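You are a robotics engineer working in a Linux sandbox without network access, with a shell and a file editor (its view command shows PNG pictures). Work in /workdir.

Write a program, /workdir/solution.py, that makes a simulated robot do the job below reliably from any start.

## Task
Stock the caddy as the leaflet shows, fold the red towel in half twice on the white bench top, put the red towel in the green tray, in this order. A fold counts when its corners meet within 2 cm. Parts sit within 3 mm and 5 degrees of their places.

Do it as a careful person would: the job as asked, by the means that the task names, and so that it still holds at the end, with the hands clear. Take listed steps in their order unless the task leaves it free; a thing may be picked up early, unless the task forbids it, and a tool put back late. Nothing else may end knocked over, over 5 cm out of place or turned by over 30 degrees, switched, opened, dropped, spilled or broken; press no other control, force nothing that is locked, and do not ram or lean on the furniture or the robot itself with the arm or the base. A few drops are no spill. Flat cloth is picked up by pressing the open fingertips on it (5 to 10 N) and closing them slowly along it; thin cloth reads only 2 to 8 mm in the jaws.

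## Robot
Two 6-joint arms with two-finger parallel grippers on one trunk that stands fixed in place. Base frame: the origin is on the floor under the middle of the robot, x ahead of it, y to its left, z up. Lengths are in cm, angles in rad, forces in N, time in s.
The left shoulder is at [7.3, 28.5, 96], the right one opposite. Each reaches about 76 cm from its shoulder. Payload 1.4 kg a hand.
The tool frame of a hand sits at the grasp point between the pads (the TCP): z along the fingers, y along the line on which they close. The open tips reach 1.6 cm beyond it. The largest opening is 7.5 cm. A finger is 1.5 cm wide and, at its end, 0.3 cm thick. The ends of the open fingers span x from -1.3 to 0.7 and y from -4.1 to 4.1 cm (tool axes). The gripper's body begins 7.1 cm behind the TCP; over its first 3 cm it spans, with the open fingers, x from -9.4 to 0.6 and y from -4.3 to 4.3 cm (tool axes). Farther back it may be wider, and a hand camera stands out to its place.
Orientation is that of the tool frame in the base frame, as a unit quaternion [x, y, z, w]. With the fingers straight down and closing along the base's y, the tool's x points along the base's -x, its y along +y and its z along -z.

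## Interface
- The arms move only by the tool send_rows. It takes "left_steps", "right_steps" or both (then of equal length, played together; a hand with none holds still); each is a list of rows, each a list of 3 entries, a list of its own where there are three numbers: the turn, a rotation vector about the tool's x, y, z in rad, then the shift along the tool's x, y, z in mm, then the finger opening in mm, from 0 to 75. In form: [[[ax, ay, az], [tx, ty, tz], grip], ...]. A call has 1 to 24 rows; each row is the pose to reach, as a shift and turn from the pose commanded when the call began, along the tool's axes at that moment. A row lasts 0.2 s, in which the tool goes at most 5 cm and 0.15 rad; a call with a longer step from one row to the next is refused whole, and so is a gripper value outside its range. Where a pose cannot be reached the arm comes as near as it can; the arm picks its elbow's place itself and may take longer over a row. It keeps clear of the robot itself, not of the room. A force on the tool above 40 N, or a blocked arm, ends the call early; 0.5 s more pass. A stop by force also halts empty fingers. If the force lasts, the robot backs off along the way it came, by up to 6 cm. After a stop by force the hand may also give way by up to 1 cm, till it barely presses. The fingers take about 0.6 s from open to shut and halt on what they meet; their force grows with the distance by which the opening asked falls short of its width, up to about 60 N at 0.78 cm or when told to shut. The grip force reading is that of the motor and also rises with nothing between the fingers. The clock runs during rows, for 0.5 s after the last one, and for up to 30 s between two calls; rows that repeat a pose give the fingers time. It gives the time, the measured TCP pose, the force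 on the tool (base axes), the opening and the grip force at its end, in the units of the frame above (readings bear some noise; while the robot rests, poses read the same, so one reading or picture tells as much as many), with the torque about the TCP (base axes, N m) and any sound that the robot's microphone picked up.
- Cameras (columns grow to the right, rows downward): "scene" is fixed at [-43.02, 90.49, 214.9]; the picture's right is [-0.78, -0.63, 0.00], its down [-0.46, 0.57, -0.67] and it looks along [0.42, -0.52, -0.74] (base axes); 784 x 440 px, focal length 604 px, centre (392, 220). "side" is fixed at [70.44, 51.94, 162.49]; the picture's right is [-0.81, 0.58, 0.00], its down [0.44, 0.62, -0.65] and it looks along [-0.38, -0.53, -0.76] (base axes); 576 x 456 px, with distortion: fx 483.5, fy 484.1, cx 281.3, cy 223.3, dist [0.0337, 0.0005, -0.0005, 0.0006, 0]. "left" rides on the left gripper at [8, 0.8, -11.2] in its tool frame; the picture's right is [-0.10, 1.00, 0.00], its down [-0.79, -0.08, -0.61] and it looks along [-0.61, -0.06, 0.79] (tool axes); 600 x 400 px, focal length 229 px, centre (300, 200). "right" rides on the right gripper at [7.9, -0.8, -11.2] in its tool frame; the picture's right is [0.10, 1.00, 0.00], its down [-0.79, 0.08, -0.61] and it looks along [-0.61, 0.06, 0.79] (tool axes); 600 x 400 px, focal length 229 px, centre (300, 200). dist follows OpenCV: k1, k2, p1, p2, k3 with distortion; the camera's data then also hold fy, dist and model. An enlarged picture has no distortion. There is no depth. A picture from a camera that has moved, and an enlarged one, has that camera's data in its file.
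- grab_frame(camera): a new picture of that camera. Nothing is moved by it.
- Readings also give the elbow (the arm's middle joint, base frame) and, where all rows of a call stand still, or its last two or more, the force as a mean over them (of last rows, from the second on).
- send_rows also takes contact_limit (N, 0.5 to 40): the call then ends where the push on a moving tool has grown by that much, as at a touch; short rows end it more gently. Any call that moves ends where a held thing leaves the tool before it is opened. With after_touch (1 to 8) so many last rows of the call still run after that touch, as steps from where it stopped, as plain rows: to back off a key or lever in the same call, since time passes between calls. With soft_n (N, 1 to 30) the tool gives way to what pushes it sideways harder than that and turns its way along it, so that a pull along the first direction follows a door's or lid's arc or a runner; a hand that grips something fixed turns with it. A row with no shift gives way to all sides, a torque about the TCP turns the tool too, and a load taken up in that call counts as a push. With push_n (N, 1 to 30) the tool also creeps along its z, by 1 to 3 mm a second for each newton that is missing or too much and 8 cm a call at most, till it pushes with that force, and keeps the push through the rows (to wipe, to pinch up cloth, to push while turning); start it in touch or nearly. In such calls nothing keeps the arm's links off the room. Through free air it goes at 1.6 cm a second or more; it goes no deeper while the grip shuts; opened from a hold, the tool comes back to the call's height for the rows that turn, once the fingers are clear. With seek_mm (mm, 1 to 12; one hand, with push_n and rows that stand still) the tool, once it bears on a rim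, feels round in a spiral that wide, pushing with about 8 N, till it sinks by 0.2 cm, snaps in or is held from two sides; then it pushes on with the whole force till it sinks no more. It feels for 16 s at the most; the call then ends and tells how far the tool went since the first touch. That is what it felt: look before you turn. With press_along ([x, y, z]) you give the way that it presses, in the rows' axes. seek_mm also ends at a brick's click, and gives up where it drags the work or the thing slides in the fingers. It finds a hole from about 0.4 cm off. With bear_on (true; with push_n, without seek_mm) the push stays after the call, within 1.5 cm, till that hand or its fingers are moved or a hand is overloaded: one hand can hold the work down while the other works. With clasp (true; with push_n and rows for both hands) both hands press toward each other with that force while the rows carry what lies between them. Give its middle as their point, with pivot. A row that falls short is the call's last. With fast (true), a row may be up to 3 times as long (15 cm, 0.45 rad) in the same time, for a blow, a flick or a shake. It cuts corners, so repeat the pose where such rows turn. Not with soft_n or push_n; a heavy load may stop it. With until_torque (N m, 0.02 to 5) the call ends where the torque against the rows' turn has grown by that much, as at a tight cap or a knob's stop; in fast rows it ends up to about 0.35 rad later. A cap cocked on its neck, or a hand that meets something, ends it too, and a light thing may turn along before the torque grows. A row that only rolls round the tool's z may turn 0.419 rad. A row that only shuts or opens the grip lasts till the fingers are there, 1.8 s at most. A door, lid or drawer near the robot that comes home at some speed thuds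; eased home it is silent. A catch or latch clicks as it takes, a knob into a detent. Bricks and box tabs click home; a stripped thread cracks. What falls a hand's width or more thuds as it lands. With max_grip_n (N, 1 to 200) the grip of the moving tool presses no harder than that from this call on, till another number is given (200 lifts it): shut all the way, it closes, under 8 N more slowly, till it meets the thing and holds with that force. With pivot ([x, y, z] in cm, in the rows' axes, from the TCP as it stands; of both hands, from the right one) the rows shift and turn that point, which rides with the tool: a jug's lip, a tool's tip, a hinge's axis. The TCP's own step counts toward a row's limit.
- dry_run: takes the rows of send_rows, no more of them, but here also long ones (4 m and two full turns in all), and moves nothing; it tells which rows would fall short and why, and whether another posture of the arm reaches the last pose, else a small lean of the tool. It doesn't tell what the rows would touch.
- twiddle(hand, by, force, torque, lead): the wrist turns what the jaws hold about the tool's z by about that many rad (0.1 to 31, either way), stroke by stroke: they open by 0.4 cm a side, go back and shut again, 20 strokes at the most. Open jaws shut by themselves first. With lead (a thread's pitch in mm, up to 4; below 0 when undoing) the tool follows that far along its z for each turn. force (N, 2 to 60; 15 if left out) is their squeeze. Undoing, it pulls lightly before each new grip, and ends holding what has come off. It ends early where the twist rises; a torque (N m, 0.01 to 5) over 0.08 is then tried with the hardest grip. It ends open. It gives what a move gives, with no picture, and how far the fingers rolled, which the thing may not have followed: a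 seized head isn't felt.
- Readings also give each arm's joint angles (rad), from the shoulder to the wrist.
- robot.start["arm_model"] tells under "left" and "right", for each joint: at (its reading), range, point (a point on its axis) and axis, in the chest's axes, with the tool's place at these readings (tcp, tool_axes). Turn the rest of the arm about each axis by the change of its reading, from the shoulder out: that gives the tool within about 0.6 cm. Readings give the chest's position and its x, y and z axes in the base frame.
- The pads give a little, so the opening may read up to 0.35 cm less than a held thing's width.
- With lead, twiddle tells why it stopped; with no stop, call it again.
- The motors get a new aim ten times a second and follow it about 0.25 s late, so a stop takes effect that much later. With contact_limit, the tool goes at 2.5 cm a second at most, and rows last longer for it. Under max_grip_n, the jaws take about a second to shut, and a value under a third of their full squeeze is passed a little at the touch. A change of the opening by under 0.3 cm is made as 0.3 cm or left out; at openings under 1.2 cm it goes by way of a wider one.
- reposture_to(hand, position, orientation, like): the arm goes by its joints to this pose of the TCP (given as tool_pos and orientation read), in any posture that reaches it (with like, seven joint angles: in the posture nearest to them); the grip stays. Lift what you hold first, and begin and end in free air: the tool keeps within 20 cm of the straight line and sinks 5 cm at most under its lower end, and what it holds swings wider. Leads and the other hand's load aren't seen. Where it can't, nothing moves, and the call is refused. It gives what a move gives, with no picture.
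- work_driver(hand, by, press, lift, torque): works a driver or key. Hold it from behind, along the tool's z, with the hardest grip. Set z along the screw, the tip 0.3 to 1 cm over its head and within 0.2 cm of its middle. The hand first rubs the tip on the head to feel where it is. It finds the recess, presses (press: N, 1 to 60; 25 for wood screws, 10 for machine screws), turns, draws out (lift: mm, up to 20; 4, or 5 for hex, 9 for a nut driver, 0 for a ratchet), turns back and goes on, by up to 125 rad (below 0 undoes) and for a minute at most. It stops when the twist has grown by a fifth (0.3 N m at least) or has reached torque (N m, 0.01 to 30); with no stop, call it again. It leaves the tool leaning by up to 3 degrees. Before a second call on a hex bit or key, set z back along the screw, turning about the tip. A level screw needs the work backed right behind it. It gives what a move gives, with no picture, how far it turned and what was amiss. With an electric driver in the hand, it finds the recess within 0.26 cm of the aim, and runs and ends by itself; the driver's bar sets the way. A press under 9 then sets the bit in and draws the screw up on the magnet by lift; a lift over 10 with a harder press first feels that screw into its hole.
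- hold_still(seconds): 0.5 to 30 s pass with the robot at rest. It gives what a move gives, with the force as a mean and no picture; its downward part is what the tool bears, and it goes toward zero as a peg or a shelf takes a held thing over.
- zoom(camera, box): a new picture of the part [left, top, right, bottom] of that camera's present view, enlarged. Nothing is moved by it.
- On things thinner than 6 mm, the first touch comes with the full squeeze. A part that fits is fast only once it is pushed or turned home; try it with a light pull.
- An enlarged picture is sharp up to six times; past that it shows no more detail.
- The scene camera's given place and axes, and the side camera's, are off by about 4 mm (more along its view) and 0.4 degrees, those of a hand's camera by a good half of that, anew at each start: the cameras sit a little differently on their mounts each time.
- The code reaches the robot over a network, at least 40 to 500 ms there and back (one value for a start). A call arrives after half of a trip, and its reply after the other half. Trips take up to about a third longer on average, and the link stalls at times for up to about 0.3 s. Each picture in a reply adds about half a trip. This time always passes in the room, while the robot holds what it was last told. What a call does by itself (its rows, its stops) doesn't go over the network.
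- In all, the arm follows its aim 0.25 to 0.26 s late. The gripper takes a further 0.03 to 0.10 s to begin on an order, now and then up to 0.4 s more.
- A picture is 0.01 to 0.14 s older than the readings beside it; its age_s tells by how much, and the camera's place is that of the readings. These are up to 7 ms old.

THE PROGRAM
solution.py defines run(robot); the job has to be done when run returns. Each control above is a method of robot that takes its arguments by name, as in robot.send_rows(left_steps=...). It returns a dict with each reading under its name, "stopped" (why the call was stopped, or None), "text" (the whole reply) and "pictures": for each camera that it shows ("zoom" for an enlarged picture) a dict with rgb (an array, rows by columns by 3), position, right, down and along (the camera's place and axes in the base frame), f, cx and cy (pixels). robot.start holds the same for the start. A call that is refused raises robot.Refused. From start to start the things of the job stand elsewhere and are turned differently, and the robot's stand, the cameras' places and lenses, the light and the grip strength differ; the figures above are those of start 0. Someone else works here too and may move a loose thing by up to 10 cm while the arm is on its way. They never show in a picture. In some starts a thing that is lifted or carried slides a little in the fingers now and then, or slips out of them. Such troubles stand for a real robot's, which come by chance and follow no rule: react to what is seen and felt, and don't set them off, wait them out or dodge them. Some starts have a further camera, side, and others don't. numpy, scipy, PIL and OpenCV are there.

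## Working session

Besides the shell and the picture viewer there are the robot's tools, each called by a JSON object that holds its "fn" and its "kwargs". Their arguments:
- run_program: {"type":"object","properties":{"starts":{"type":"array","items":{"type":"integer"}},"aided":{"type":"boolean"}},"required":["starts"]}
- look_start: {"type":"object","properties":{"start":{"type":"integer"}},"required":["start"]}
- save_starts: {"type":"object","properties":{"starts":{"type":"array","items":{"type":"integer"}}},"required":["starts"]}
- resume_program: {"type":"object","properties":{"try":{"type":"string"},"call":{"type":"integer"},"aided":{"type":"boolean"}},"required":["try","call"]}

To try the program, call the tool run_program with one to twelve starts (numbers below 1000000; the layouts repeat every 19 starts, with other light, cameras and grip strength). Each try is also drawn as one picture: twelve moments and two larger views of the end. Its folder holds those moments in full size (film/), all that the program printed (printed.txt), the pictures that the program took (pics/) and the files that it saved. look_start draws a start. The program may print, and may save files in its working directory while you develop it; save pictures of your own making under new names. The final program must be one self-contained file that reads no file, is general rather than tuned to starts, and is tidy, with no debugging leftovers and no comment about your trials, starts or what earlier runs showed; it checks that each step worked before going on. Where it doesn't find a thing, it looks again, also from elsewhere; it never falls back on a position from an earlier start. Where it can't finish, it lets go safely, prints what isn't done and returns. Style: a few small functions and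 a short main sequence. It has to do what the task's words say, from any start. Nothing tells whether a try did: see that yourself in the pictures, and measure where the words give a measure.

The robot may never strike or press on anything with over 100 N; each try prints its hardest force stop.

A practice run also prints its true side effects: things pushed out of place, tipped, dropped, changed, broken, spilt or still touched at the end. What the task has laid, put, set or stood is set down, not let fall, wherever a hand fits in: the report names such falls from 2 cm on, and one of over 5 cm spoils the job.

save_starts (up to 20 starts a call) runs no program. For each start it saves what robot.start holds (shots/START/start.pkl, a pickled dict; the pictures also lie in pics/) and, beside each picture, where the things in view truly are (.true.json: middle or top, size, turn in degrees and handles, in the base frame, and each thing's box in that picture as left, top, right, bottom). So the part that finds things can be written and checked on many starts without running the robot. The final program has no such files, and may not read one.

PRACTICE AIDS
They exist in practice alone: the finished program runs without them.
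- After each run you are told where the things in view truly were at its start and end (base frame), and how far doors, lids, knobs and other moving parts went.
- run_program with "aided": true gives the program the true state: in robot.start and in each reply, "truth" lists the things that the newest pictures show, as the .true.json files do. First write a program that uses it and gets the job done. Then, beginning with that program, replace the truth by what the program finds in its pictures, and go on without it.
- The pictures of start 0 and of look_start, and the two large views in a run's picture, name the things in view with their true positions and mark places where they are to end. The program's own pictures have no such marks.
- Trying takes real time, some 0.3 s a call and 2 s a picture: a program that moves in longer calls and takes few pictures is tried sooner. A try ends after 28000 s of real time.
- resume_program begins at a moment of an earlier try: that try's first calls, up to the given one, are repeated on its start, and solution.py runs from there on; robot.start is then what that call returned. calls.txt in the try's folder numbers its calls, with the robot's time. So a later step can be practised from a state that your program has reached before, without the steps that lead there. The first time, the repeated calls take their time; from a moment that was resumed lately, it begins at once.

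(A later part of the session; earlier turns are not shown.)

View /workdir/v/a.png

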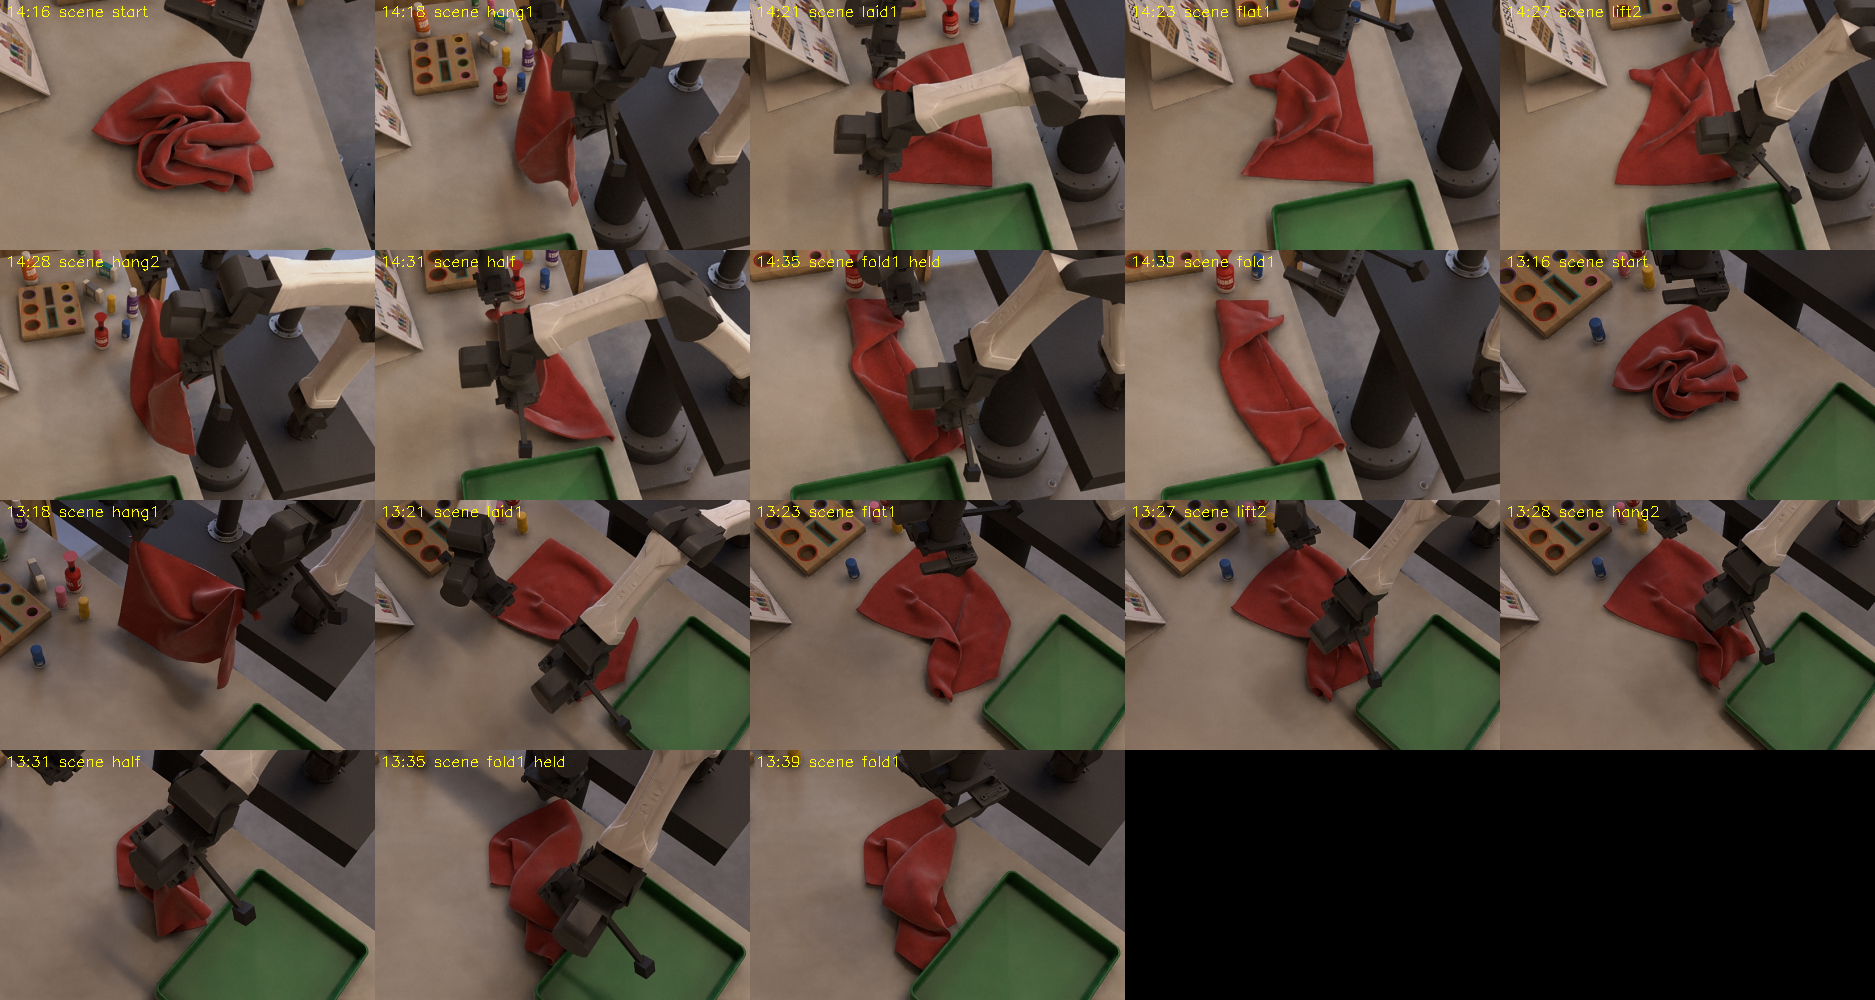

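```bash
cd /workdir && ls -la . src dev && wc -l src/* dev/*.py && cat src/a_geometry.py src/b_vision.py
```

```text
.:
total 92
drwxr-xr-x 10 agent agent  4096 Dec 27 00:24 .
drwxr-xr-x 22 root  root   4096 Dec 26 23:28 ..
drwxr-xr-x  2 agent agent  4096 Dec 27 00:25 __pycache__
drwxr-xr-x  2 agent agent  4096 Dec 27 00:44 dev
drwxr-xr-x  2 agent agent  4096 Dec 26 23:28 pics
drwxr-xr-x 18 agent agent  4096 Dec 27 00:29 runs
drwxr-xr-x 21 agent agent  4096 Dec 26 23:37 shots
-rw-r--r--  1 agent agent 52963 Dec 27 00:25 solution.py
drwxr-xr-x  2 agent agent  4096 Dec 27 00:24 src
drwxr-xr-x  3 agent agent  4096 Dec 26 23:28 start0
drwxr-xr-x  2 agent agent  4096 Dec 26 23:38 v

dev:
total 89000
drwxr-xr-x  2 agent agent     4096 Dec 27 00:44 .
drwxr-xr-x 10 agent agent     4096 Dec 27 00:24 ..
-rwxr-xr-x  1 agent agent      151 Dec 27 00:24 build.sh
-rw-r--r--  1 agent agent 91012813 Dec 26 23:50 cal.pkl
-rw-r--r--  1 agent agent     1647 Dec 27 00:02 cols.py
-rw-r--r--  1 agent agent     2498 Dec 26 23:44 e1.py
-rw-r--r--  1 agent agent     1334 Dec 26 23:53 e2.py
-rw-r--r--  1 agent agent    11152 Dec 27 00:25 e3.py
-rw-r--r--  1 agent agent     3702 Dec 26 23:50 fit0.py
-rw-r--r--  1 agent agent     2375 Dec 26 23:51 fit1.py
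-rw-r--r--  1 agent agent      650 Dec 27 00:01 fr.py
-rw-r--r--  1 agent agent      991 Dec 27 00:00 hand.py
-rw-r--r--  1 agent agent     2062 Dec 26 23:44 kin0.py
-rw-r--r--  1 agent agent     1508 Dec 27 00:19 lib.py
-rw-r--r--  1 agent agent     2044 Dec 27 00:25 mock.py
-rw-r--r--  1 agent agent     1319 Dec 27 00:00 prof.py
-rw-r--r--  1 agent agent      586 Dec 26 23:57 show.py
-rw-r--r--  1 agent agent      380 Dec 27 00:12 t1.py
-rw-r--r--  1 agent agent     1276 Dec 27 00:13 t2.py
-rw-r--r--  1 agent agent      578 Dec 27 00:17 t3.py
-rw-r--r--  1 agent agent     1070 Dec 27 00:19 t4.py
-rw-r--r--  1 agent agent     1511 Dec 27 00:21 t5.py
-rw-r--r--  1 agent agent     7009 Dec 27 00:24 tab.py
-rw-r--r--  1 agent agent     1440 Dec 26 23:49 util.py
-rw-r--r--  1 agent agent     1120 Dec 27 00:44 vw.py
-rw-r--r--  1 agent agent      736 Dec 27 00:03 wall.py
-rw-r--r--  1 agent agent     3207 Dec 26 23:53 x0.py
-rw-r--r--  1 agent agent     1128 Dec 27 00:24 xlog.py

src:
total 52
drwxr-xr-x  2 agent agent  4096 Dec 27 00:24 .
drwxr-xr-x 10 agent agent  4096 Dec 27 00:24 ..
-rw-r--r--  1 agent agent  5442 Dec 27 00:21 a_geometry.py
-rw-r--r--  1 agent agent 10509 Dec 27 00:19 b_vision.py
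-rw-r--r--  1 agent agent  7534 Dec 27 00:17 c_rig.py
-rw-r--r--  1 agent agent  4106 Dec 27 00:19 d_items.py
-rw-r--r--  1 agent agent  3244 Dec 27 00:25 e_survey.py
-rw-r--r--  1 agent agent  2839 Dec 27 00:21 f_plan.py
  153 src/a_geometry.py
  214 src/b_vision.py
  149 src/c_rig.py
   89 src/d_items.py
   74 src/e_survey.py
   58 src/f_plan.py
   36 dev/cols.py
   41 dev/e1.py
   24 dev/e2.py
  160 dev/e3.py
   60 dev/fit0.py
   32 dev/fit1.py
   12 dev/fr.py
   21 dev/hand.py
   39 dev/kin0.py
   21 dev/lib.py
   33 dev/mock.py
   22 dev/prof.py
   14 dev/show.py
    9 dev/t1.py
   17 dev/t2.py
   13 dev/t3.py
   17 dev/t4.py
   22 dev/t5.py
    5 dev/tab.py
   27 dev/util.py
   24 dev/vw.py
   11 dev/wall.py
   55 dev/x0.py
   23 dev/xlog.py
 1475 total
"""Stock the caddy as the leaflet shows, fold the red towel twice and lay it in the green tray.

Lengths are in cm, in the base frame. A pose is a 4x4 matrix.
"""
import cv2
import numpy as np
from numpy.linalg import inv, norm
from scipy import ndimage
from scipy.spatial.transform import Rotation

BENCH = 74.0
UP = np.array([0.0, 0.0, 1.0])
SIDE = {"left": 1, "right": -1}


class Failed(Exception):
    """A step could not be done."""


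# ---------------------------------------------------------------- geometry

def pose(place=(0, 0, 0), turn=(0, 0, 0)):
    """A pose from a place and a rotation vector or matrix."""
    T = np.eye(4)
    T[:3, 3] = place
    T[:3, :3] = turn if np.ndim(turn) == 2 else cv2.Rodrigues(np.array(turn, float))[0]
    return T


def twist(T):
    """The rotation vector and the shift of a pose."""
    return np.r_[Rotation.from_matrix(T[:3, :3]).as_rotvec(), T[:3, 3]]


def nudged(T, step):
    return T @ pose(step[3:], step[:3])


def shifted(T, by):
    return pose(by) @ T


def turned(T, turn, pivot):
    """The pose turned about a point by a rotation vector in base axes."""
    return pose(pivot, turn) @ shifted(T, np.negative(pivot))


def raised(T, z):
    return shifted(T, UP * (z - T[2, 3]))


def angle_between(A, B):
    return np.degrees(norm(twist(inv(A) @ B)[:3]))


def apply(T, points):
    return np.asarray(points, float) @ T[:3, :3].T + T[:3, 3]


def unit(v):
    return v / (norm(v, axis=-1, keepdims=True) + 1e-9)


def heading(v):
    return np.degrees(np.arctan2(v[1], v[0]))


def ray(angle):
    return np.stack([np.cos(np.radians(angle)), np.sin(np.radians(angle))], -1)


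def standing(xy, yaw=0.0, z=BENCH):
    return pose([xy[0], xy[1], z], UP * np.radians(yaw))


def tool(place, yaw=0.0, tilt=0.0, lean=0.0):
    """A tool pose: fingers down, camera looking along yaw, tips swung forward by tilt and sideways by lean."""
    R = Rotation.from_euler("ZYX", [yaw, -tilt, lean], degrees=True).as_matrix()
    return pose(place, R @ np.diag([-1.0, 1.0, -1.0]))


def grid(*axes):
    return np.stack(np.meshgrid(*axes, indexing="ij"), -1)


# ---------------------------------------------------------------- arm model

SHOULDER, UPPER, FORE, WRIST, TCP = 2.0, 26.4, (24.5, 6.0), 7.4, (4.4, 0.0, 16.63)
JOINT_LOW = np.array([-2.5, -1.45, 0.5, -1.48, 0.15, -1.97])
JOINT_HIGH = np.array([2.5, 2.0, 2.8, 1.48, 3.0, 1.97])
FOOT = {hand: pose((6, 30 * side, 96)) for hand, side in SIDE.items()}


def forward(q):
    """The tool's pose from the arm's foot, for joints swing, shoulder, elbow, pitch, side and roll."""
    T = pose(turn=(0, 0, q[0])) @ pose((SHOULDER, 0, 0), (0, q[1], 0))
    T = T @ pose((0, 0, UPPER), (0, q[2] - np.pi / 2, 0)) @ pose((FORE[0], 0, FORE[1]), (0, q[3], 0))
    T = T @ pose((WRIST, 0, 0), (0, 0, q[4] - np.pi / 2)) @ pose(turn=(0, np.pi / 2, 0))
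    return T @ pose(turn=(0, 0, q[5])) @ pose(TCP)


def inverse(T):
    """The joints for a tool pose from the arm's foot; beyond its reach the elbow is straight."""
    x, z = T[:3, 0], T[:3, 2]
    wrist = apply(T, np.negative(TCP))
    swing = np.arctan2(wrist[1], wrist[0])
    out = np.array([np.cos(swing), np.sin(swing), 0])
    pitch = np.arctan2(-z[2], z @ out)
    side = np.arcsin(np.clip(z[1] * out[0] - z[0] * out[1], -1, 1))
    far = np.hypot(*wrist[:2]) - SHOULDER - WRIST * np.cos(pitch)
    high = wrist[2] + WRIST * np.sin(pitch)
    fore = np.hypot(*FORE)
    bend = np.arccos(np.clip((far ** 2 + high ** 2 - UPPER ** 2 - fore ** 2) / (2 * UPPER * fore), -1, 1))
    shoulder = np.arctan2(far, high) - np.arctan2(fore * np.sin(bend), UPPER + fore * np.cos(bend))
    elbow = bend + np.arctan2(FORE[1], FORE[0])
    under = -np.sin(pitch) * out - np.cos(pitch) * UP
    roll = np.arctan2(np.linalg.det([x, z, under]), x @ under)
    return np.array([swing, shoulder, elbow, pitch - shoulder - elbow + np.pi / 2, np.pi / 2 + side, roll])


def joints(hand, T):
    return inverse(inv(FOOT[hand]) @ T)


def reachable(hand, T):
    q = joints(hand, T)
    return bool((q > JOINT_LOW).all() and (q < JOINT_HIGH).all())


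def within_reach(hand, T, most=70, pivot=None):
    """The pose with the fingers swung away from the arm's foot just far enough to reach it."""
    axis = np.cross(unit((T[:3, 3] - FOOT[hand][:3, 3]) * [1, 1, 0]), UP)
    for angle in np.radians(np.arange(0, most + 1, 1.5)):
        swung = turned(T, angle * axis, T[:3, 3] if pivot is None else pivot)
        if reachable(hand, swung):
            return swung
    raise Failed(f"{T[:3, 3].round()} is out of the {hand} hand's reach")


def finger_points(opening, side):
    z = np.arange(1.6, -6.3, -0.65)
    front = np.interp(-z, [-1.6, 3.1, 4.9], [-0.7, -4.6, -9.2])
    thick = np.interp(-z, [-1.6, 6.2], [0.35, 2.9])
    return np.array([(x, side * (opening / 2 + t), at) for at, f, full in zip(z, front, thick)
                     for x in np.linspace(f, 0.6, int(2.6 - f / 1.2)) for t in (0, full)])


def hand_points(hand, opening):
    """Points over the fingers, the palm and the camera, in the tool's frame."""
    palm = grid(np.linspace(-9.4, 0.6, 9), np.linspace(-4.3, 4.3, 9), [-6.2, -9.5]).reshape(-1, 3)
    camera = grid([6.3, 8, 9.7], np.array([-1.4, 0, 1.4]) + 0.8 * SIDE[hand], [-9.5, -11.2, -12.9]).reshape(-1, 3)
    stalk = grid(np.arange(1, 7), [0], [-11.5]).reshape(-1, 3)
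    return np.concatenate([finger_points(opening, -1), finger_points(opening, 1), palm, camera, stalk])


# ---------------------------------------------------------------- pictures

# Colours as (red over green, blue over yellow), in logarithms against the bench top, with their spread.
COLOURS = {"horn": (1.05, -0.65, 0.2), "lotion": (0.62, -1.1, 0.16), "spray": (0.3, 0.55, 0.2),
           "teal": (-0.7, 0.45, 0.17), "grey": (-0.09, 0.2, 0.09), "pink": (0.48, 0.04, 0.12),
           "green": (-0.55, -0.08, 0.18), "blue": (-0.4, 0.7, 0.17), "yellow": (0.17, -1.15, 0.16),
           "towel": (0.55, -0.25, 0.22), "tray": (-0.45, -0.08, 0.18)}


def camera_pose(picture):
    axes = np.stack([picture["right"], picture["down"], picture["along"]], 1)
    return pose(picture["position"], Rotation.from_matrix(axes).as_matrix())


class View:
    """A picture with its camera's pose."""

    def __init__(self, camera, picture, T, white):
        self.camera, self.rgb = camera, picture["rgb"].astype(np.float32)
        self.read, self.T, self.f = camera_pose(picture), T, picture["f"]
        self.centre = np.array([picture["cx"], picture["cy"]])
        self.size = np.array(self.rgb.shape[1::-1])
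        self.white = self.bench_colour() if white is None else white
        r, g, b = np.log((cv2.GaussianBlur(self.rgb, (0, 0), 0.7) + 15) / (self.white + 15)).transpose(2, 0, 1).astype(np.float32)
        self.hue = np.dstack([r - g, b - (r + g) / 2])
        self.light = (r + g + b) / 3
        self.maps, self.free = {}, np.ones(self.light.shape, np.uint8)

    def bench_colour(self):
        uv = self.project(grid(np.arange(36, 70), np.arange(-55, 56), [BENCH])[:, :, 0])
        seen = self.sample(self.rgb, uv).reshape(-1, 3)
        pale = seen[(seen.min(1) > 0.6 * seen.max(1)) & (seen.mean(1) > 70)]
        return np.median(pale if len(pale) > 20 else self.rgb.reshape(-1, 3), 0)

    def project(self, points):
        p = apply(inv(self.T), points)
        return self.centre + self.f * p[..., :2] / np.maximum(p[..., 2:], 0.5)

    def rays(self, uv):
        d = (np.asarray(uv) - self.centre) / self.f
        return np.concatenate([d, np.ones_like(d[..., :1])], -1) @ self.T[:3, :3].T

    def on_level(self, uv, z):
        d = self.rays(uv)
        return self.T[:3, 3] + d * (z - self.T[2, 3]) / np.minimum(d[..., 2:], -0.01)

    def inside(self, uv, margin=2):
        return ((uv > margin) & (uv < self.size - margin)).all(-1)

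    def hide(self, points):
        """Mark the part of the picture that a convex thing covers."""
        cv2.fillConvexPoly(self.free, cv2.convexHull(np.clip(self.project(points), -2e4, 2e4).astype(np.int32)), 0)

    def hide_hand(self, from_camera, opening):
        palm = grid([-9.4, 1.2], [-4.6, 4.6], [-6.0, -13.0]).reshape(-1, 3)
        for part in (finger_points(opening, -1), finger_points(opening, 1), palm):
            self.hide(apply(self.T @ from_camera, part))

    def clear(self, uv):
        u, v = np.moveaxis(np.clip(uv, 0, self.size - 1).astype(int), -1, 0)
        return self.inside(uv) & (self.free[v, u] > 0)

    @staticmethod
    def sample(image, uv):
        return cv2.remap(image, np.clip(uv - 0.5, -9e3, 9e3).astype(np.float32), None, cv2.INTER_LINEAR)

    def like(self, colour):
        """For each pixel, how much it looks like the colour, from 0 to 1."""
        if colour == "pale" and colour not in self.maps:
            self.maps[colour] = np.clip(2.2 - norm(self.hue, axis=2) / 0.2, 0, 1) * np.clip(self.light * 4 + 3, 0, 1)
        if colour not in self.maps:
            *hue, spread = COLOURS[colour]
            u = unit(np.array(hue))
            along, across = self.hue @ u / norm(hue), self.hue @ [-u[1], u[0]]
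            alike = np.clip((along - 0.3) / 0.4, 0, 1) * np.exp(-0.5 * (across / spread) ** 2)
            if colour == "grey":
                alike *= np.clip(3.2 - along, 0, 1) * np.clip((self.light + 1.15) / 0.2, 0, 1)
            self.maps[colour] = alike.astype(np.float32)
        return self.maps[colour]


def find_edges(view, colour, uv, normal, reach):
    """Along each normal, the distance in pixels to where the colour ends, and how plain that edge is."""
    steps = np.arange(-np.ceil(reach) - 4, np.ceil(reach) + 4.1, 0.5)
    line = uv[:, None] + normal[:, None] * steps[:, None]
    aside = normal[:, None, ::-1] * [1, -1]
    rgb = sum(view.sample(view.rgb, line + k * aside) for k in (-1, 0, 1)) / (3 * view.white.mean())
    sharp = norm(ndimage.gaussian_filter1d(rgb, 1.6, 1, order=1), axis=2)
    if colour:
        fall = -ndimage.gaussian_filter1d(view.sample(view.like(colour), line), 4, 1, order=1)
        score = np.clip(fall * 14, 0, 1) * sharp
    else:
        score = sharp
    k = (score * np.exp(-0.5 * (steps / reach) ** 2))[:, 8:-8].argmax(1) + 8
    rows = np.arange(len(uv))
    a, b, c = (sharp[rows, k + i] for i in (-1, 0, 1))
    fine = np.clip((a - c) / np.minimum(2 * (a - 2 * b + c), -1e-6), -1.5, 1.5)
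    plain = np.clip(score[rows, k] / 0.012 - 0.3, 0, 1) * view.inside(line[:, 0]) * view.inside(line[:, -1])
    return steps[k] + fine / 2, plain


def fit_outline(view, outline, T0, prior, reach, guess=None):
    """Refine a thing's pose T0 from its edges, which lie within reach of where the guess puts them.

    outline(eye) gives (colour, points, outward normals) in the thing's frame; prior is the covariance
    of a twist in that frame. Returns the twist, its covariance and the share of the edges that fit.
    """
    x = np.zeros(6) if guess is None else twist(inv(T0) @ guess)
    known = inv(prior + 1e-10 * np.eye(6))
    scale = view.f / norm(view.T[:3, 3] - T0[:3, 3])
    blur = max(0.6, view.f / 700)
    for width in np.geomspace(max(reach * scale, 3), 2.5 * blur, 6):
        T = nudged(T0, x)
        points, found, normals, weights = [], [], [], []
        for colour, P, N in outline(apply(inv(T), view.T[:3, 3])):
            uv = view.project(apply(T, P[:, 0]))
            if not view.inside(uv).any():
                continue
            normal = unit(view.project(apply(T, P[:, 1])) - uv)[:, ::-1] * [1, -1]
            normal *= np.sign(((view.project(apply(T, P[:, 0] + 0.02 * N)) - uv) * normal).sum(1, keepdims=True))
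            off, plain = find_edges(view, colour, uv, normal, width)
            keep = view.inside(uv, 6) & view.clear(uv + 3 * normal) & view.clear(uv - 3 * normal)
            points.append(P[keep, 0])
            found.append((uv + normal * off[:, None])[keep])
            normals.append(normal[keep])
            weights.append(plain[keep])
        if sum(map(len, points)) < 10:
            return x * 0, prior, 0.0
        points, found, normals, weights = map(np.concatenate, (points, found, normals, weights))

        def miss(x):
            return ((view.project(apply(nudged(T0, x), points)) - found) * normals).sum(1)

        J = np.stack([(miss(x + d) - miss(x)) / 1e-4 for d in 1e-4 * np.eye(6)], 1)
        noise = max(blur, width / 3) ** 2 * max(1, len(points) / 40)
        for _ in range(5):
            r = miss(x)
            w = weights / (1 + (r / (0.35 * width)) ** 2) ** 2 / noise
            information = J.T @ (J * w[:, None]) + known
            x = x - np.linalg.solve(information, J.T @ (w * r) + known @ x)
    return x, inv(information), float(np.mean(weights * (abs(miss(x)) < 2 * blur)))


# ---------------------------------------------------------------- the caddy

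# Pockets in the leaflet's order: place in the caddy's frame (on its top, x toward the back row) and radius.
POCKETS = {"spray": (6.2, -7.0, 1.85), "lotion": (6.2, 0.0, 2.35), "horn": (6.2, 7.0, 2.1),
           "grey": (0.0, -5.0, None), "teal": (0.0, 5.0, None),
           "yellow": (-5.8, -8.1, 1.4), "blue": (-5.8, -2.7, 1.4), "green": (-5.8, 2.7, 1.4), "pink": (-5.8, 8.1, 1.4)}
CADDY, SLOT, RIM, POCKET_DEPTH, WOOD = (9.5, 11.0, 3.0), (1.2, 4.2), 0.4, 2.5, (0.17, -0.35)


def rim(name, out):
    """Points round a pocket, that far out from its edge, and their outward normals."""
    x, y, radius = POCKETS[name]
    if radius:
        N = np.c_[ray(np.arange(0, 360, 12)), np.zeros(30)]
        return [x, y, 0] + N * (radius + out), N
    long = [(s * (SLOT[0] + out), t, 0, s, 0, 0) for s in (-1, 1) for t in np.linspace(-3.9, 3.9, 12)]
    short = [(t, s * (SLOT[1] + out), 0, 0, s, 0) for s in (-1, 1) for t in np.linspace(-0.9, 0.9, 5)]
    both = np.array(long + short)
    return [x, y, 0] + both[:, :3], both[:, 3:]


def segments(points, along):
    """Short pieces of an edge: each point with a second one a little farther along the edge."""
    return np.stack([points, points + 0.02 * np.asarray(along)], 1)


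def rims_outline(names):
    parts = []
    for name in names:
        (inner, N), (outer, _) = rim(name, 0), rim(name, RIM)
        along = np.cross(np.r_[N, N], UP)
        parts.append((name, segments(np.r_[inner, outer], along), np.r_[-N, N]))
    return lambda eye: parts


def caddy_template(filled, yaw, cell):
    """The caddy from above, in hue and lightness, with a strip of bench round it."""
    axis = np.arange(-12.5, 12.51, cell)
    p = grid(axis, axis) @ standing((0, 0), yaw)[:2, :2]
    image = np.zeros((len(axis), len(axis), 3), np.float32)
    image[(abs(p) < CADDY[:2]).all(-1)] = (*WOOD, -0.2)
    for name, (x, y, radius) in POCKETS.items():
        out = norm(p - (x, y), axis=-1) - radius if radius else (abs(p - (x, y)) - SLOT).max(-1)
        image[out < RIM] = (*COLOURS[name][:2], -0.5)
        if name not in filled:
            image[out < 0] = (*WOOD, -0.8)
    return image


def search_caddy(view, filled, near, span, yaws):
    """The caddy's pose where it fits the picture best, and how well it does."""
    cell = 0.25

    def detail(image):
        return cv2.GaussianBlur(image, (0, 0), 0.3 / cell) - 0.8 * cv2.GaussianBlur(image, (0, 0), 1.5 / cell)

    axis = np.arange(-span - 12.5, span + 12.51, cell)
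    plane = grid(near[0] + axis, near[1] + axis, [BENCH + CADDY[2]])[:, :, 0]
    uv = view.project(plane)
    seen = detail(view.sample(np.dstack([view.hue, view.light]), uv)) * view.clear(uv)[..., None]
    seen = (np.tanh(seen * 3) + 0.01 * np.sin(plane * 9)).astype(np.float32)
    best = -1.0, None
    for yaw in yaws:
        template = np.tanh(detail(caddy_template(filled, yaw, cell)) * 3)
        score = cv2.matchTemplate(seen, template, cv2.TM_CCOEFF_NORMED)
        i, j = np.add(np.unravel_index(score.argmax(), score.shape), len(template) // 2)
        if score.max() > best[0]:
            best = float(score.max()), standing(plane[i, j], yaw, BENCH + CADDY[2])
    return best[::-1]
```

```bash
cd /workdir && cat src/c_rig.py src/d_items.py src/e_survey.py src/f_plan.py
```

```text
# ---------------------------------------------------------------- the robot

# What the pictures have to show: each arm's joint offsets, foot and camera mount; the fixed cameras' places;
# the play that differs from one picture to the next; and the caddy's place and turn.
SPREAD = {"left": [0.015, 0.015, 0.015, 0.04, 0.03, 0.05] + [0.008] * 3 + [0.4] * 3 + [0.004] * 3 + [0.2] * 3,
          "scene": [0.007] * 3 + [0.4, 0.4, 0.8], "play": [0.003] * 3 + [0.07] * 3, "caddy": [5.0, 5.0, 10.0]}
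SPREAD.update(right=SPREAD["left"], side=SPREAD["scene"])
ENDS = np.cumsum([len(v) for v in SPREAD.values()])
PART = {name: slice(end - len(SPREAD[name]), end) for name, end in zip(SPREAD, ENDS)}


class Calibration:
    """A Kalman filter for the gap between the readings and the truth, fed with pictures of the caddy."""

    def __init__(self, mounts):
        self.mounts = mounts
        self.errors = np.zeros(ENDS[-1])
        self.doubt = np.diag(np.concatenate(list(SPREAD.values())) ** 2)

    def reset(self, part, value=0.0):
        self.errors[PART[part]] = value
        self.doubt[PART[part]] = self.doubt[:, PART[part]] = 0
        self.doubt[PART[part], PART[part]] = np.diag(np.square(SPREAD[part]))

    def true_tool(self, hand, read, errors=None):
        e = (self.errors if errors is None else errors)[PART[hand]]
        q = joints(hand, read)
        return nudged(FOOT[hand], e[6:12]) @ forward(q + e[:6]) @ inv(FOOT[hand] @ forward(q)) @ read

    def read_tool(self, hand, true):
        read = true
        for _ in range(3):
            read = read @ inv(self.true_tool(hand, read)) @ true
        return read

    def camera(self, name, read, errors=None):
        e = self.errors if errors is None else errors
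        if name in SIDE:
            read = self.true_tool(name, read @ inv(self.mounts[name]), e) @ self.mounts[name]
        return nudged(read, e[PART[name]][-6:] + e[PART["play"]])

    def caddy(self, errors=None):
        x, y, yaw = (self.errors if errors is None else errors)[PART["caddy"]]
        return standing((x, y), yaw, BENCH + CADDY[2])

    def learn(self, view, names, guess=None):
        """Fit these pockets' rims in the view and learn from it. Returns the share of the edges that fit."""
        def seen(errors):
            return inv(self.camera(view.camera, view.read, errors)) @ self.caddy(errors)

        self.reset("play")
        view.T, before = self.camera(view.camera, view.read), seen(self.errors)
        H = np.stack([twist(inv(before) @ seen(self.errors + d)) / 1e-4 for d in 1e-4 * np.eye(ENDS[-1])], 1)
        prior = H @ self.doubt @ H.T
        x, left, share = fit_outline(view, rims_outline(names), self.caddy(), prior, 0.45, guess)
        if share > 0.3:
            gain = self.doubt @ H.T @ inv(prior)
            self.errors += gain @ x
            self.doubt -= gain @ (prior - left) @ gain.T
            view.T = self.caddy() @ inv(nudged(before, x))
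            self.reset("play")
        return share


class Rig(Calibration):
    """The robot, moved and read in true poses."""

    def __init__(self, robot):
        self.robot, self.now, self.lenses = robot, robot.start, robot.start["pictures"]
        super().__init__({hand: inv(self.read(hand)) @ camera_pose(self.lenses[hand]) for hand in SIDE})
        self.asked = {hand: self.read(hand) for hand in SIDE}
        self.opening = {hand: 7.5 for hand in SIDE}
        self.whites = {}

    def read(self, hand):
        return pose(self.now[hand + "_tool_pos"], Rotation.from_quat(self.now[hand + "_orientation"]).as_matrix())

    def at(self, hand):
        return self.true_tool(hand, self.read(hand))

    def width(self, hand):
        return self.now[hand + "_width"]

    def send(self, paths, openings=None, **options):
        """Play each hand's poses, given as they would be read. Returns why it stopped, if it did."""
        for first in range(0, len(next(iter(paths.values()))), 24):
            rows = {}
            for hand, path in paths.items():
                grips = [self.opening[hand]] * len(path) if openings is None else openings
                steps = [twist(inv(self.asked[hand]) @ T) for T in path[first:first + 24]]
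                rows[hand + "_steps"] = [[s[:3].tolist(), (10 * s[3:]).tolist(), 10 * float(grip)]
                                         for s, grip in zip(steps, grips[first:])]
                self.opening[hand] = grips[first + len(steps) - 1]
            self.now = self.robot.send_rows(**rows, **options)
            for hand, path in paths.items():
                steered = self.now["stopped"] or "push_n" in options
                self.asked[hand] = self.read(hand) if steered else path[first:first + 24][-1]
            if self.now["stopped"]:
                return self.now["stopped"]
        return None

    def move(self, goals, speed=18.0, by_joints=False, **options):
        """Take each hand through its true poses, together, in straight lines or joint by joint."""
        paths = {hand: [self.asked[hand]] for hand in goals}
        for targets in zip(*goals.values()):
            legs = {hand: leg(hand, paths[hand][-1], self.read_tool(hand, T), by_joints)
                    for hand, T in zip(goals, targets)}
            steps = np.array([twist(inv(at(t)) @ at(t + 0.1)) for at in legs.values() for t in np.arange(10) / 10])
            count = int(10 * max(norm(steps[:, :3], axis=1).max() / 0.13, norm(steps[:, 3:], axis=1).max() * 5 / speed))
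            for hand, at in legs.items():
                paths[hand] += [at(t) for t in np.linspace(0, 1, count + 2)[1:]]
        return self.send({hand: path[1:] for hand, path in paths.items()}, **options)

    def grip(self, hands, openings, **options):
        return self.send({hand: [self.asked[hand]] * len(openings) for hand in hands}, openings, **options)

    def look(self, camera, points=None):
        """A picture from a camera: enlarged round the points, if any are given."""
        lens = self.lenses[camera]
        size = np.array(lens["rgb"].shape[1::-1])
        if points is None and camera in SIDE:
            return self.view(camera, self.robot.grab_frame(camera=camera)["pictures"][camera])
        box = [0, 0, *(size - 1)]
        if points is not None:
            read = self.read(camera) @ self.mounts[camera] if camera in SIDE else camera_pose(lens)
            p = apply(inv(self.camera(camera, read)), points).reshape(-1, 3)
            uv = np.clip([lens["cx"], lens["cy"]] + lens["f"] * p[:, :2] / np.maximum(p[:, 2:], 0.5), 0, size)
            half = size / 2 * np.clip((np.ptp(uv, axis=0) / size).max() * 1.1, 0.2, 0.99)
            middle = np.clip((uv.min(0) + uv.max(0)) / 2, half + 0.5, size - half - 0.5)
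            box = [*(middle - half), *(middle + half)]
        return self.view(camera, self.robot.zoom(camera=camera, box=[float(v) for v in box])["pictures"]["zoom"])

    def view(self, camera, picture):
        view = View(camera, picture, self.camera(camera, camera_pose(picture)), self.whites.get(camera))
        self.whites[camera] = view.white
        if camera in SIDE:
            view.hide_hand(inv(self.mounts[camera]), self.width(camera))
        return view


def leg(hand, start, end, by_joints):
    """The way from one pose to another, as a function of its share done."""
    if not by_joints:
        step = twist(inv(start) @ end)
        return lambda t: nudged(start, t * step)
    a, b = joints(hand, start), joints(hand, end)
    return lambda t: FOOT[hand] @ forward(a + t * (b - a))


# ---------------------------------------------------------------- the things to stock

# Round things as stacks of (radius, bottom, top, coloured), and the height at which each is gripped.
ZINC = [(1.3, 0.0, 7.1, True)]
STACKS = {"spray": [(1.75, 0.0, 7.9, True), (1.05, 8.8, 10.9, False)],
          "lotion": [(2.25, 0.0, 8.7, True), (1.2, 9.8, 12.0, False)],
          "horn": [(2.0, 0.0, 7.1, True), (1.7, 12.3, 12.5, True)],
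          "yellow": ZINC, "blue": ZINC, "green": ZINC, "pink": ZINC}
WAX, WAX_BAND = (1.1, 4.1, 5.5), 2.25
GRIP_HEIGHT = {"spray": 6.6, "lotion": 7.7, "horn": 6.7, "grey": 5.3, "teal": 5.3,
               "yellow": 6.0, "blue": 6.0, "green": 6.0, "pink": 6.0}


def thickness(name):
    return 2 * (STACKS[name][0][0] if name in STACKS else WAX[0])


def height(name):
    return STACKS[name][-1][2] if name in STACKS else WAX[2]


def bounds(name, T, margin=0.0):
    """The corners of a box round a thing."""
    x, y = (thickness(name) / 2 + margin, (thickness(name) / 2 if name in STACKS else WAX[1]) + margin)
    return apply(T, grid([-x, x], [-y, y], [-margin, height(name) + margin]).reshape(-1, 3))


def gap(points, T, half, radius, top):
    """How far points are from an upright box with rounded edges."""
    p = apply(inv(T), points)
    flat = abs(p[..., :2]) - half
    both = np.stack([norm(np.maximum(flat, 0), axis=-1) + np.minimum(flat.max(-1), 0) - radius, p[..., 2] - top], -1)
    return norm(np.maximum(both, 0), axis=-1) + np.minimum(both.max(-1), 0)


def solids(name, T):
    if name in STACKS:
        return [(T, (0, 0), radius, min(top + 0.5, height(name))) for radius, _, top, _ in STACKS[name]]
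    return [(T, WAX[:2], 0, WAX[2])]


def round_evidence(view, name, feet):
    """How much a round thing seems to stand at each place, and how much of it is in sight there."""
    radius, _, top, _ = STACKS[name][0]
    toward = unit((view.T[:3, 3] - feet) * [1, 1, 0])
    aside = np.cross(UP, toward)

    def look(spots):
        uv = view.project(np.stack([feet + a * toward + b * aside + z * UP for a, b, z in spots], 1))
        return view.sample(view.like(name), uv).mean(1), view.clear(uv).mean(1)

    levels = np.linspace(1.5, top - 0.5, 5)
    inner, seen = look([(a * radius, b * radius, z) for a, b in ((0.9, 0), (0.6, 0.65), (0.6, -0.65)) for z in levels])
    flanks, _ = look([(0, b * (radius + 0.8), z) for b in (-1, 1) for z in levels])
    ends, _ = look([(radius + 0.8, 0, -0.5), (-STACKS[name][-1][0] - 0.5, 0, height(name) + 0.8)])
    return inner - 0.8 * flanks - 0.3 * ends, seen


def wax_evidence(view, name, feet, yaw):
    """The same for a wax block: a coloured band between two pale ends."""
    R = standing((0, 0), yaw)[:3, :3]
    face = np.sign((view.T[:3, 3] - feet) @ R[:, 0])[:, None] * R[:, 0]

    def look(image, ys):
        spots = [feet + face * x + y * R[:, 1] + z * UP for y in ys for x, z in ((-0.5, 5.5), (0.5, 5.5), (1.1, 4.7))]
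        uv = view.project(np.stack(spots, 1))
        return view.sample(image, uv).mean(1), view.clear(uv).mean(1)

    band, seen = look(view.like(name), (-1.6, 0, 1.6))
    dark, _ = look(view.light, (-1.6, 0, 1.6))
    pale = np.minimum(*[look(view.like("pale"), (s * 2.9, s * 3.5))[0] for s in (-1, 1)])
    light = np.minimum(*[look(view.light, (s * 2.9, s * 3.5))[0] for s in (-1, 1)])
    return np.sqrt(band) * pale * np.clip((light - dark) / 0.45, 0, 1), seen


def search_item(views, name, places):
    """The pose among the places where the views show the thing best, and how well they do."""
    feet = np.c_[places, np.full(len(places), BENCH)]
    best = -1.0, None
    for yaw in [0] if name in STACKS else range(0, 180, 12):
        found = np.array([round_evidence(view, name, feet) if name in STACKS else wax_evidence(view, name, feet, yaw)
                          for view in views])
        weight = np.clip(found[:, 1] * 2.5 - 1.5, 0, 1)
        score = (found[:, 0] * weight).sum(0) / (weight.sum(0) + 0.3)
        if score.max() > best[0]:
            best = float(score.max()), standing(places[score.argmax()], yaw)
    return best[::-1]


# ---------------------------------------------------------------- looking about

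TRAVEL = 96.5


def bearing(hand, place):
    return heading(np.subtract(place[:2], FOOT[hand][:2, 3]))


def viewpoint(hand, target, turn, tilt, z):
    """A tool pose at height z whose camera has the target ahead of the fingers, turned and tilted as near as can be."""
    for share in (1, 0.75, 0.5, 0.25, 0):
        for more in range(tilt, tilt + 35 if share else 70, 4):
            yaw = bearing(hand, target) + share * turn
            T = tool((0, 0, z), yaw, more)
            eye = apply(T, (8, 0, -11.2))
            ahead = (eye[2] - target[2]) * np.tan(np.radians(more + 13))
            T = shifted(T, [*(target[:2] - ahead * ray(yaw) - eye[:2]), 0])
            if reachable(hand, T):
                return T
    raise Failed(f"the {hand} hand finds no place from which to see {np.round(target)}")


def travel(rig, goals, **options):
    """Rise clear of everything, then go to each hand's pose."""
    low = {hand: [within_reach(hand, raised(rig.at(hand), TRAVEL))] for hand in goals if rig.at(hand)[2, 3] < 92}
    stopped = low and rig.move(low, **options)
    return stopped or rig.move({hand: [T] for hand, T in goals.items()}, 22, by_joints=True, **options)


def parked(hand):
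    return tool((24, 40 * SIDE[hand], 102), 25 * SIDE[hand], 15)


def caddy_bounds(rig):
    return apply(rig.caddy(), grid([-9.5, 9.5], [-11, 11], [0]).reshape(-1, 3))


def find_caddy(rig, filled=()):
    """Search the bench for the caddy: with the cameras as they stand, then from other places."""
    for place in (None, (50, -35), (50, 0), (65, -45), (38, -30)):
        if place:
            target = np.array([*place, BENCH])
            travel(rig, {"left": parked("left"), "right": viewpoint("right", target, 0, 15, 101)})
        for camera in [camera for camera in ("scene", "side", "right") if camera in rig.lenses]:
            view = rig.look(camera)
            for yaws in (range(-24, 25, 6), range(30, 331, 6)):
                T, score = search_caddy(view, filled, (52, -12), 42, yaws)
                if score > 0.45:
                    return rig.reset("caddy", [*T[:2, 3], heading(T[:, 0])])
    raise Failed("the caddy is not to be seen")


def learn_from_caddy(rig, camera):
    view = rig.look(camera, caddy_bounds(rig))
    yaw = heading(rig.caddy()[:, 0])
    guess, score = search_caddy(view, (), rig.caddy()[:2, 3], 6, yaw + np.arange(-9, 10, 1.5))
    return score > 0.3 and rig.learn(view, POCKETS, guess) > 0.3


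def calibrate(rig):
    """Look at the caddy from several sides with each hand, to learn where the hands and cameras truly are."""
    views = {"right": [(0, 22, 97), (50, 18, 95), (15, 40, 95), (-35, 25, 96), (65, 30, 97)],
             "left": [(0, 40, 100), (-28, 45, 97), (-15, 30, 103)]}
    for hand, other in (("right", "left"), ("left", "right")):
        for turn, tilt, z in views[hand]:
            centre = rig.caddy()[:3, 3]
            travel(rig, {hand: viewpoint(hand, centre, turn, tilt, z), other: parked(other)})
            learn_from_caddy(rig, hand)
    travel(rig, {hand: parked(hand) for hand in SIDE})
    for camera in set(rig.lenses) - set(SIDE):
        learn_from_caddy(rig, camera)


# ---------------------------------------------------------------- planning a grasp

PLATE = (pose((4, 0, 0)), (12, 45), 0, 86.0)


def pocket(rig, name):
    """The pose of a thing whose foot is level with its pocket's rim."""
    return rig.caddy() @ pose((*POCKETS[name][:2], 0))


def clearance(rig, T, opening, things):
    """How near the right hand comes to the things, the caddy, the robot's plate and the room behind and beside them."""
    points, caddy = apply(T, hand_points("right", opening)), rig.caddy()
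    boxes = [solid for name, at in things.items() for solid in solids(name, at)] + [PLATE, (caddy, CADDY[:2], 0, 0)]
    wrist = apply(T, np.negative(TCP))
    arm = np.r_[points, [wrist + [*(12 * ray(bearing("right", wrist))), 0] @ np.diag([T[2, 2] ** 2] * 3)]]
    behind = caddy[0, 3] + 12 + 0.5 * (arm[:, 2] - BENCH) - arm[:, 0]
    beside = arm[:, 1] - (caddy[1, 3] - 33)
    return min(behind.min(), beside.min(), *(gap(points, *box).min() for box in boxes))


def merit(rig, T, opening, things):
    """How good a tool pose is: clear of things first, with an easy wrist second."""
    q = joints("right", T)
    return min(clearance(rig, T, opening, things), 1.5) - 0.06 * q[5] ** 2 - 0.1 * (q[4] - np.pi / 2) ** 2


def best_pose(rig, name, at, hold, opening, things, rise=0.0):
    """The best tool pose for a thing that is at a pose and is held so; a round thing may be turned any way."""
    best = -np.inf, None
    for turn in range(0, 360, 10 if name in STACKS else 180):
        upright = at @ pose(turn=UP * np.radians(turn)) @ hold
        try:
            above = within_reach("right", shifted(upright, UP * rise), 0 if name in STACKS else 20, at[:3, 3])
            T = within_reach("right", shifted(above, -UP * rise), 0 if name in STACKS else 6, at[:3, 3])
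        except Failed:
            continue
        score = merit(rig, T, opening, things) - 0.05 * angle_between(T, upright)
        best = max(best, (score, T), key=lambda option: option[0])
    return best


def plan_grasp(rig, name, things):
    """The tool pose at which to take a thing so that it can also be put in its pocket."""
    others = {other: at for other, at in things.items() if other != name}
    seat = shifted(pocket(rig, name), -UP * 1.8)
    best = -np.inf, None
    for tilt in range(0, 57, 7):
        hold = tool((0, 0, GRIP_HEIGHT[name]), 90, tilt)
        take, T = best_pose(rig, name, things[name], hold, thickness(name) + 1.8, others, 3)
        put, _ = best_pose(rig, name, seat, hold, thickness(name) + 0.8, others, 3.5)
        score = min(take, put) + 0.3 * max(take, put) - 0.01 * abs(tilt - (21 if name in STACKS else 10))
        best = max(best, (score, T), key=lambda option: option[0])
    if best[0] < -0.6:
        raise Failed(f"the hand has no room to take the {name} thing")
    return best[1]
```

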